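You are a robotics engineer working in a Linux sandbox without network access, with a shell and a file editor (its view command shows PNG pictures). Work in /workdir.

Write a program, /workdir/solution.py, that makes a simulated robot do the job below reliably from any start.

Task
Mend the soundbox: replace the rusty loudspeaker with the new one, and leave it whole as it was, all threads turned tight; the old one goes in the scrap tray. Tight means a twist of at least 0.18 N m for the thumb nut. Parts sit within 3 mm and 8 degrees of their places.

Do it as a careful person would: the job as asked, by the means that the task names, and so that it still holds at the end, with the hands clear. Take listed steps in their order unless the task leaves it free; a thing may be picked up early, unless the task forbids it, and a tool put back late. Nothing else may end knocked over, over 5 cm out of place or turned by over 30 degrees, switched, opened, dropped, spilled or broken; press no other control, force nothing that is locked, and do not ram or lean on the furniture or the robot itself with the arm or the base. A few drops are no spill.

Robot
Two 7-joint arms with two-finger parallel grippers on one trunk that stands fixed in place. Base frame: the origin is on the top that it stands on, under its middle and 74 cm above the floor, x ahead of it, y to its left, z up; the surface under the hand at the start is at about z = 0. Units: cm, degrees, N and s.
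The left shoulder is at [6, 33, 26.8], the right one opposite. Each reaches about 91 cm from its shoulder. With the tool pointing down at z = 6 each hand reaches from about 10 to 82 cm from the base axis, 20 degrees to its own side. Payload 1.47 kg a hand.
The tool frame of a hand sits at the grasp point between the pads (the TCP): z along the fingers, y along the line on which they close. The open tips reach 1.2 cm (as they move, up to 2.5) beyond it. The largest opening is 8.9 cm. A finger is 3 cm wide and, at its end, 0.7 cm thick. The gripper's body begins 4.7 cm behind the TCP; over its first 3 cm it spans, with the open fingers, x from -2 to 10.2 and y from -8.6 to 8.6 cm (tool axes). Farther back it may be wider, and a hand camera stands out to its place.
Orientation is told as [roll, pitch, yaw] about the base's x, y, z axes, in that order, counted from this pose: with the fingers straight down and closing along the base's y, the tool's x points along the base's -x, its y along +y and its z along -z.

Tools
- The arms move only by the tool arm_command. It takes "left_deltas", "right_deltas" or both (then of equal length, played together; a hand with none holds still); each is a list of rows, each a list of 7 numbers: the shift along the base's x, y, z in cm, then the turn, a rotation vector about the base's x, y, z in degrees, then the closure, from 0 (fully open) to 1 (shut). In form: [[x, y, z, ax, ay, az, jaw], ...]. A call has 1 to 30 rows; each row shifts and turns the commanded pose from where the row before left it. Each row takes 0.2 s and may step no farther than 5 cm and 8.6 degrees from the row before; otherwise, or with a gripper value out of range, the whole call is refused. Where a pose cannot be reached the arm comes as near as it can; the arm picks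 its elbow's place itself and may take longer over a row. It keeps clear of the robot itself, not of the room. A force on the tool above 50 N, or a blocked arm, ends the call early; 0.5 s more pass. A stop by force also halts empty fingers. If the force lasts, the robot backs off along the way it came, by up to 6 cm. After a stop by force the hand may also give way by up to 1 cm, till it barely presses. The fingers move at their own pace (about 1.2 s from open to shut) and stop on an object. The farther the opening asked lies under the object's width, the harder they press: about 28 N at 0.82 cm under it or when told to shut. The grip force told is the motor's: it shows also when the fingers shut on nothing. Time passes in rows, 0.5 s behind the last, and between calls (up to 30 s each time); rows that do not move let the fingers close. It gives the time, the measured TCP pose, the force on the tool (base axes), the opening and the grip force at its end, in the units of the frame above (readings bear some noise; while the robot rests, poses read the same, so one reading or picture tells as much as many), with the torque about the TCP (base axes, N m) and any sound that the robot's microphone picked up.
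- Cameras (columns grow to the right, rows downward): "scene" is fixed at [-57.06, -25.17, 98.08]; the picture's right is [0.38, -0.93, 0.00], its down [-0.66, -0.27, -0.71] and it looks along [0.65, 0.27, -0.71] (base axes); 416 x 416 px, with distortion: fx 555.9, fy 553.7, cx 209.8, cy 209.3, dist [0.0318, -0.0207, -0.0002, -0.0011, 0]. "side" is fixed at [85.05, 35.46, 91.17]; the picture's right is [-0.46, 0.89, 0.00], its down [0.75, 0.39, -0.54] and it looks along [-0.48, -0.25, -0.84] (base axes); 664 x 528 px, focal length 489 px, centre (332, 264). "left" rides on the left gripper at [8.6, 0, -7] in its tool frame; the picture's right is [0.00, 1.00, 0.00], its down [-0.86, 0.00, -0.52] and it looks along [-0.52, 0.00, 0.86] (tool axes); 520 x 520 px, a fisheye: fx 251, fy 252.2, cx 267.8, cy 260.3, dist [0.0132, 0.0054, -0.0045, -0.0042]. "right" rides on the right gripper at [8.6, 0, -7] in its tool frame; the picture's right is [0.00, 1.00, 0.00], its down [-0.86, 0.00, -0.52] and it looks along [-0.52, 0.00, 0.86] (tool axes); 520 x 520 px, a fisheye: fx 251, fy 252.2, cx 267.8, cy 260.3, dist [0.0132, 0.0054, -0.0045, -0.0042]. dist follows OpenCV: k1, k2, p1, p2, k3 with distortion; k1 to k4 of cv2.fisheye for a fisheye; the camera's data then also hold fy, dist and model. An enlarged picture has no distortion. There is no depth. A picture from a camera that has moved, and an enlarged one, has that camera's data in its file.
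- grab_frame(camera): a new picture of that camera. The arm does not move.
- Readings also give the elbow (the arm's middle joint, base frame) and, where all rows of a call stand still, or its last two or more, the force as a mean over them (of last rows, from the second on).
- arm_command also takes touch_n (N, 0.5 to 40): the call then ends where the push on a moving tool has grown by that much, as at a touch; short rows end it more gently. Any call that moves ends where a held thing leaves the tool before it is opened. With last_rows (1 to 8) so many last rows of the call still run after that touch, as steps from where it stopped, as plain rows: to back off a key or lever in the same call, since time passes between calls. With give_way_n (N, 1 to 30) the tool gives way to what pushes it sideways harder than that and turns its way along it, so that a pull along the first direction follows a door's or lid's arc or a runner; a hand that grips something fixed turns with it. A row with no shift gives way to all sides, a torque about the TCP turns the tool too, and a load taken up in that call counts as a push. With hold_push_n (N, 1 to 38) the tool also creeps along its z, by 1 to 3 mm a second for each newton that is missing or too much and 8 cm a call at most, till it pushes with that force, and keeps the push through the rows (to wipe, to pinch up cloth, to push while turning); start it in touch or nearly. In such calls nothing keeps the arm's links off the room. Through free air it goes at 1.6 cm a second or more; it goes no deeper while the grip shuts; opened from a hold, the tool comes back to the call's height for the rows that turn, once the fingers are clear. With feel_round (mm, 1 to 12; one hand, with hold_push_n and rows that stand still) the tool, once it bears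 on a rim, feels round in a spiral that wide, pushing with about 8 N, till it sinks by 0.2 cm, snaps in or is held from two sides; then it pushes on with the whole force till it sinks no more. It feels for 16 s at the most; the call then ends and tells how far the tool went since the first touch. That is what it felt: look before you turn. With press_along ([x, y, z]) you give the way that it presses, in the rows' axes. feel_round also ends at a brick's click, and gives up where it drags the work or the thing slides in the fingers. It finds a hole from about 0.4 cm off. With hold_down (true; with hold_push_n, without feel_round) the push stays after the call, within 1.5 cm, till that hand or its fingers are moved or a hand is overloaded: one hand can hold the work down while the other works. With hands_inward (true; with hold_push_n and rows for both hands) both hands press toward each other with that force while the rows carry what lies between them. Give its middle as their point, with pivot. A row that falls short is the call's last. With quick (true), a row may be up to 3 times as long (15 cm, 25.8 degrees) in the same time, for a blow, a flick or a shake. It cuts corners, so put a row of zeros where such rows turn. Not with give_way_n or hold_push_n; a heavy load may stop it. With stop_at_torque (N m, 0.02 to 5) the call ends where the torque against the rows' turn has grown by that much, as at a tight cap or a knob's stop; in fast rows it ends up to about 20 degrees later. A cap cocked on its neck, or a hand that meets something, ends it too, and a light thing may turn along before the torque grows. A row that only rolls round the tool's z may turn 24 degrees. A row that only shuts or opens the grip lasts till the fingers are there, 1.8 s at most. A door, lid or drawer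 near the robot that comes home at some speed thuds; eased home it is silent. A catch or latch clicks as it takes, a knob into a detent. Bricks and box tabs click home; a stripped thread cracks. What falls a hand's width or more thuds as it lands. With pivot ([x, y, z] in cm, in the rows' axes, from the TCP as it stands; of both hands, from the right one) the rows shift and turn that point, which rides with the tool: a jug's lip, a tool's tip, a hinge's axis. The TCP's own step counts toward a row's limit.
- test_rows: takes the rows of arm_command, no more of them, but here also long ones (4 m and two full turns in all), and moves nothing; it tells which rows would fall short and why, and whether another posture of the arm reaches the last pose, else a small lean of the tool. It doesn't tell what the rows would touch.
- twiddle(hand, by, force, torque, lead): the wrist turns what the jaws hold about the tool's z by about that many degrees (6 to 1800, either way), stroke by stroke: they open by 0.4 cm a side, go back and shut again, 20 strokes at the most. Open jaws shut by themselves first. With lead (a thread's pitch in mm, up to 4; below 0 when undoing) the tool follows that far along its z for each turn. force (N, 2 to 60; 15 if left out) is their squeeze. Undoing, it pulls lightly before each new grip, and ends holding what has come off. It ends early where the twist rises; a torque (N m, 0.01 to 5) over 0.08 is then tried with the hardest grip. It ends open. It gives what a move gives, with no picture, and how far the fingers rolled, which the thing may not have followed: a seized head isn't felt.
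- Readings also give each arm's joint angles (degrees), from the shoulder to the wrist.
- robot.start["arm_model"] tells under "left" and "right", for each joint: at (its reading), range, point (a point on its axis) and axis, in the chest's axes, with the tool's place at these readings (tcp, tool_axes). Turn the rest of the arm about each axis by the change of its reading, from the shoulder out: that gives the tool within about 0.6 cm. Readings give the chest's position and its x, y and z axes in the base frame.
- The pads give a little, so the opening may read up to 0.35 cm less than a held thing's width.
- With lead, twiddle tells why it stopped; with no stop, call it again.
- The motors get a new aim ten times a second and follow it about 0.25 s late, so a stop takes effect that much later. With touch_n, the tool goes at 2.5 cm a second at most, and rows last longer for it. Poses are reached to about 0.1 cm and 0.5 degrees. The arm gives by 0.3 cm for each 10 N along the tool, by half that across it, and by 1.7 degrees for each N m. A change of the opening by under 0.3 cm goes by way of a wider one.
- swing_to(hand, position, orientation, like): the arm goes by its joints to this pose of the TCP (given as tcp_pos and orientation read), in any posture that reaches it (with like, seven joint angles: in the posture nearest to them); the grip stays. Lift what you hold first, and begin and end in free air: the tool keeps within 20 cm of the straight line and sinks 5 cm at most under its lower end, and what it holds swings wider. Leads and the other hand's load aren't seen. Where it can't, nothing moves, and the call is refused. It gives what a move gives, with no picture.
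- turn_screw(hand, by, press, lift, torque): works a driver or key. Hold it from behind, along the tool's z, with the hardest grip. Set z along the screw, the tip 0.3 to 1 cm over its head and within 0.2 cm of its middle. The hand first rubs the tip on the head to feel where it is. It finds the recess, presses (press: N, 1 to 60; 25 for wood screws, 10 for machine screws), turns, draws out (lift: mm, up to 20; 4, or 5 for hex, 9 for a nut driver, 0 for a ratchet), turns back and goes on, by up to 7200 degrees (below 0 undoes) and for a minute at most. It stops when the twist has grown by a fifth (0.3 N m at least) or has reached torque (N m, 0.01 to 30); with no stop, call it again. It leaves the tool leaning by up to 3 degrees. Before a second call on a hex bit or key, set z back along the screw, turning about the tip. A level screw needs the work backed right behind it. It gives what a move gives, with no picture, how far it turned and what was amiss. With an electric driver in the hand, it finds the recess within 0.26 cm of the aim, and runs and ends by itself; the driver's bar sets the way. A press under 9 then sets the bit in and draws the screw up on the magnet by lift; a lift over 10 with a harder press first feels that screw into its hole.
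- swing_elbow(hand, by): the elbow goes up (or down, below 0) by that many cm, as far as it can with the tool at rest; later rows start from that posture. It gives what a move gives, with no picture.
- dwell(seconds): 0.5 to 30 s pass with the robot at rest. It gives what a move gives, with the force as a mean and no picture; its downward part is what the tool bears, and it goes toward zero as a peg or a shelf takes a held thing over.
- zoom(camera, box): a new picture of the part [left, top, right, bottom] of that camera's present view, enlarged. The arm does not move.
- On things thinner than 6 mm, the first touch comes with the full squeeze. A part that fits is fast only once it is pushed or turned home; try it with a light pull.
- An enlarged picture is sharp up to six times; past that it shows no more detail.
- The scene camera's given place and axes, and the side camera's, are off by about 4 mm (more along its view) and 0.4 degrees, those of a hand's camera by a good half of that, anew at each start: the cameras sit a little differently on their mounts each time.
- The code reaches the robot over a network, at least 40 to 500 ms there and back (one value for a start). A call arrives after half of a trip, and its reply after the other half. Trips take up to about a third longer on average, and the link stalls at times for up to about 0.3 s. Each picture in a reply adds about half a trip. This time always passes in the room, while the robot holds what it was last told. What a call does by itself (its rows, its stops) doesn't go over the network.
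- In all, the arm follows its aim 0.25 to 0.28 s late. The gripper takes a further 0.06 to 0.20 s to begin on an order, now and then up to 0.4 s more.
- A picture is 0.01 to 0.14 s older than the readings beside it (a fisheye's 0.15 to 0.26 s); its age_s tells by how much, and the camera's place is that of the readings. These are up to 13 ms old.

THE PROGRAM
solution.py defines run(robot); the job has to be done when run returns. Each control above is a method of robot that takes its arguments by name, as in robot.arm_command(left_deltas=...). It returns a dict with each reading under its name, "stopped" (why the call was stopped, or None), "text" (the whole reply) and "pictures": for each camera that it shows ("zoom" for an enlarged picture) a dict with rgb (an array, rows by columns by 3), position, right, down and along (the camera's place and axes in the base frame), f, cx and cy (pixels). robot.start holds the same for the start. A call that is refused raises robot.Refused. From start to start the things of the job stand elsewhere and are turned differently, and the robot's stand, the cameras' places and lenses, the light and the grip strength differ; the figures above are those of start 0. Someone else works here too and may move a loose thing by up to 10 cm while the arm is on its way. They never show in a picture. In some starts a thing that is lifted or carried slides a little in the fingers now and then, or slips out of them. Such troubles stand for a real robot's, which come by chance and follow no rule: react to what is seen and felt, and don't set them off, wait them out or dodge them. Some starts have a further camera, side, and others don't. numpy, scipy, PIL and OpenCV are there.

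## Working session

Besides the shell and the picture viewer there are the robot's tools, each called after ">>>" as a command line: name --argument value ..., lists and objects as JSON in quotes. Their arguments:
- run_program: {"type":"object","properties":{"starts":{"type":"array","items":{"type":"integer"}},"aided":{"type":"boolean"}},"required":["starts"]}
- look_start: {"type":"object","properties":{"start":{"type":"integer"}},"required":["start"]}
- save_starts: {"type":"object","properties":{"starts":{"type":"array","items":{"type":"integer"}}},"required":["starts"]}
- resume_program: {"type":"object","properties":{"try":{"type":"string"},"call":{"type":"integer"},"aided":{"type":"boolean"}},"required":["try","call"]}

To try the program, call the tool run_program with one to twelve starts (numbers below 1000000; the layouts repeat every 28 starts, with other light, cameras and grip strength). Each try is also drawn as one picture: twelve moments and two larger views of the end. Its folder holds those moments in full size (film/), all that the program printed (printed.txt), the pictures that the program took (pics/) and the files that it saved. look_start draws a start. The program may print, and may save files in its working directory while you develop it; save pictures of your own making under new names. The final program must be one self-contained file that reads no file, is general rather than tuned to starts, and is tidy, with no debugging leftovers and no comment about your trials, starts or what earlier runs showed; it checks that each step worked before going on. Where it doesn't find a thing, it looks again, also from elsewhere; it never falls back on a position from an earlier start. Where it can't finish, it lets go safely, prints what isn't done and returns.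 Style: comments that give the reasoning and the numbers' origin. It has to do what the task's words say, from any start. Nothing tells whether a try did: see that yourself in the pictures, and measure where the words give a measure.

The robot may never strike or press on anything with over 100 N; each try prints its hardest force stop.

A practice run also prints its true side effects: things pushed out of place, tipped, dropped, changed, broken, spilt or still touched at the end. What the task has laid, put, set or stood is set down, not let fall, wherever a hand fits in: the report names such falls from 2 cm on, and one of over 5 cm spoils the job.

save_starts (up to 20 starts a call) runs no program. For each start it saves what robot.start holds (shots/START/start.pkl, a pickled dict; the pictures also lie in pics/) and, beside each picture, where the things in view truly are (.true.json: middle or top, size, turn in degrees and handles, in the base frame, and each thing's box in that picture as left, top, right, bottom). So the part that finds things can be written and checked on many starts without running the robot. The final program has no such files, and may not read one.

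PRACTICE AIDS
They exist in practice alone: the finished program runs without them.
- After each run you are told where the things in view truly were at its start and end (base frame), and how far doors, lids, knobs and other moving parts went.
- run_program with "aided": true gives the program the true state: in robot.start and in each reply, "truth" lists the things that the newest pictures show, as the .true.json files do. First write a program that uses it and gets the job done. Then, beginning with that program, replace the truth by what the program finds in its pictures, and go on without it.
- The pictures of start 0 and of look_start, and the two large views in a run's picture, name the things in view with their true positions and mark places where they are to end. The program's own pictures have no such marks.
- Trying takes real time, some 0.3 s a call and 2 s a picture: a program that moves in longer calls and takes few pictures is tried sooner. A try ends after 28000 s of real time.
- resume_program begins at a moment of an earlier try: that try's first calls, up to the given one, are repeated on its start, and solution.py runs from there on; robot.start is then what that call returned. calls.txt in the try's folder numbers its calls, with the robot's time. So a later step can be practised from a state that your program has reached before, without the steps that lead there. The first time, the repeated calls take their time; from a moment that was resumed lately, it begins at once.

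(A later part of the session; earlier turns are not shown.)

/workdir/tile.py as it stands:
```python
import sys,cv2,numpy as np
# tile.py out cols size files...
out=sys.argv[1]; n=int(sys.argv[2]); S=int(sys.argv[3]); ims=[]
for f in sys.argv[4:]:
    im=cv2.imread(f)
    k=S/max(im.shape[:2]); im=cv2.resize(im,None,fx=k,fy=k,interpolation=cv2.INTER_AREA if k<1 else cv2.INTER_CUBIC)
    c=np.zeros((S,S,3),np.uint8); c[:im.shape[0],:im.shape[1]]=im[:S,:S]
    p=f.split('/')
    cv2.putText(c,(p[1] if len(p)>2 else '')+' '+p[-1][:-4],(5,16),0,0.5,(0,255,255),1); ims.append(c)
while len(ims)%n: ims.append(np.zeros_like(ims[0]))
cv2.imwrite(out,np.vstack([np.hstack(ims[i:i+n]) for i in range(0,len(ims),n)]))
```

View /workdir/runs/063_start211/film.png

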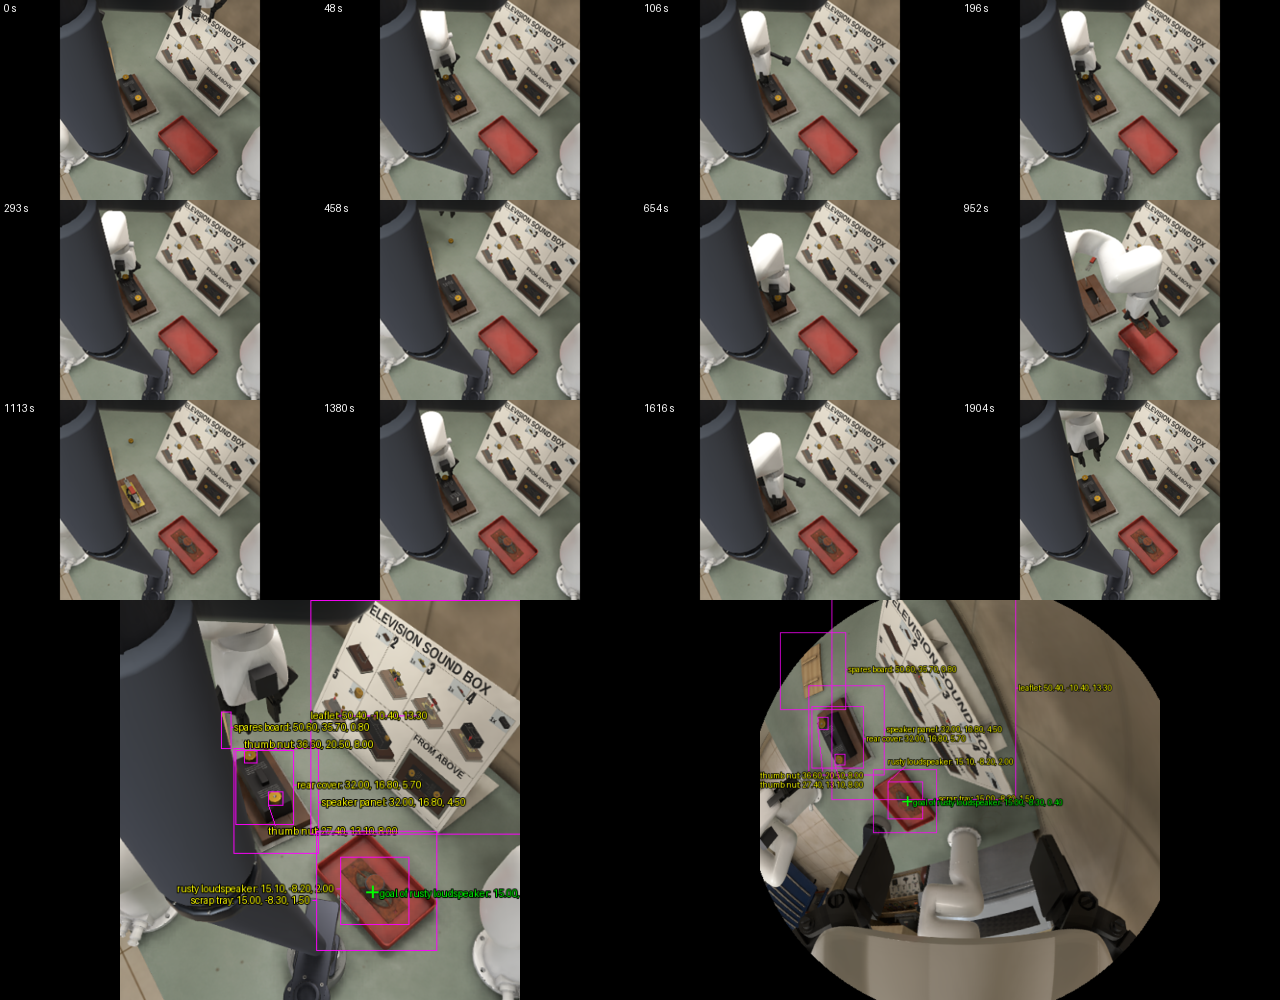

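```bash
cd /workdir && python3 tile.py v/chk211.png 4 380 runs/063_start211/pics/{317_zoom,323_zoom,324_left,327_zoom,329_zoom,331_left,334_zoom,339_zoom}.png
```

```text
(no output)
```

View /workdir/v/chk211.png

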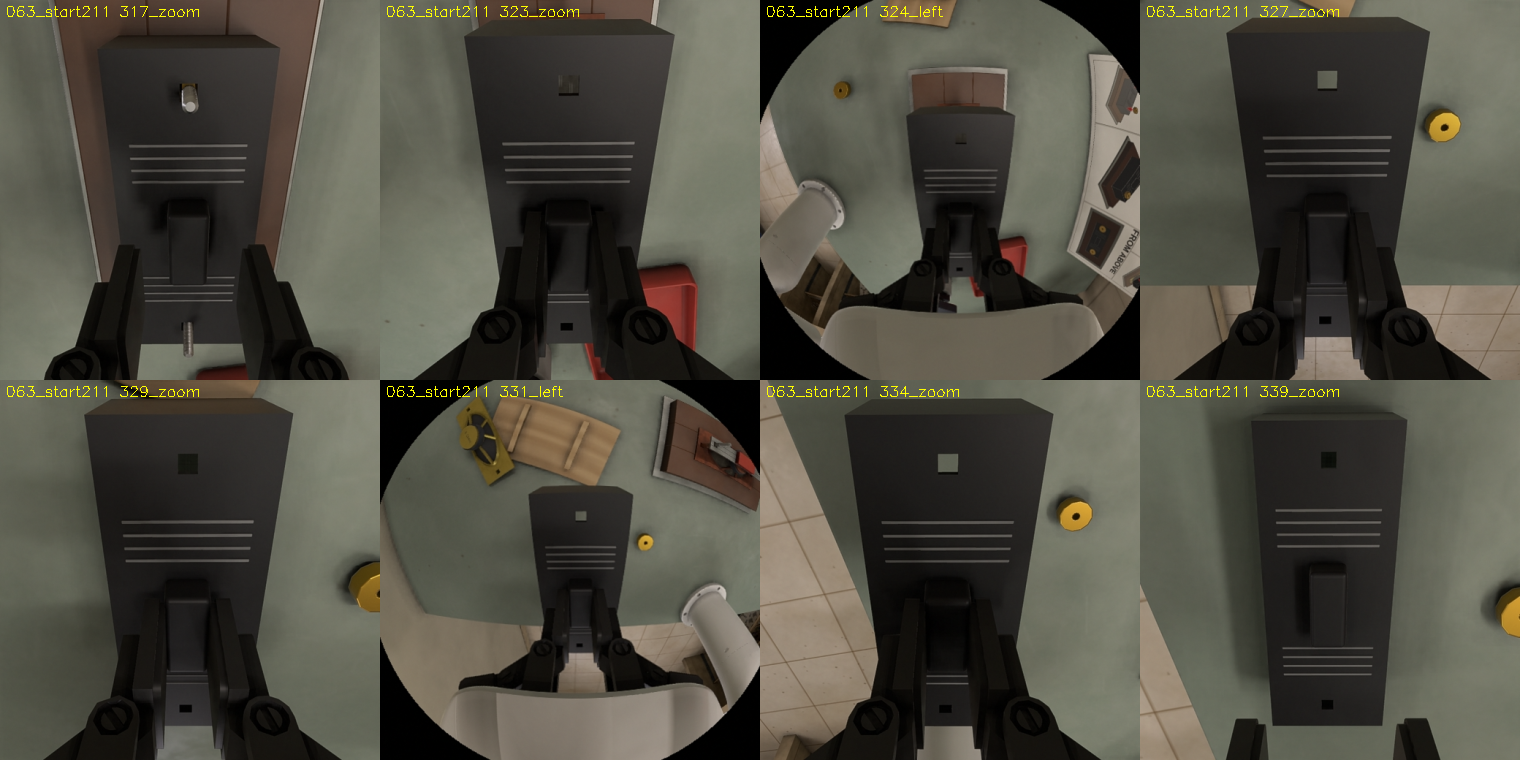

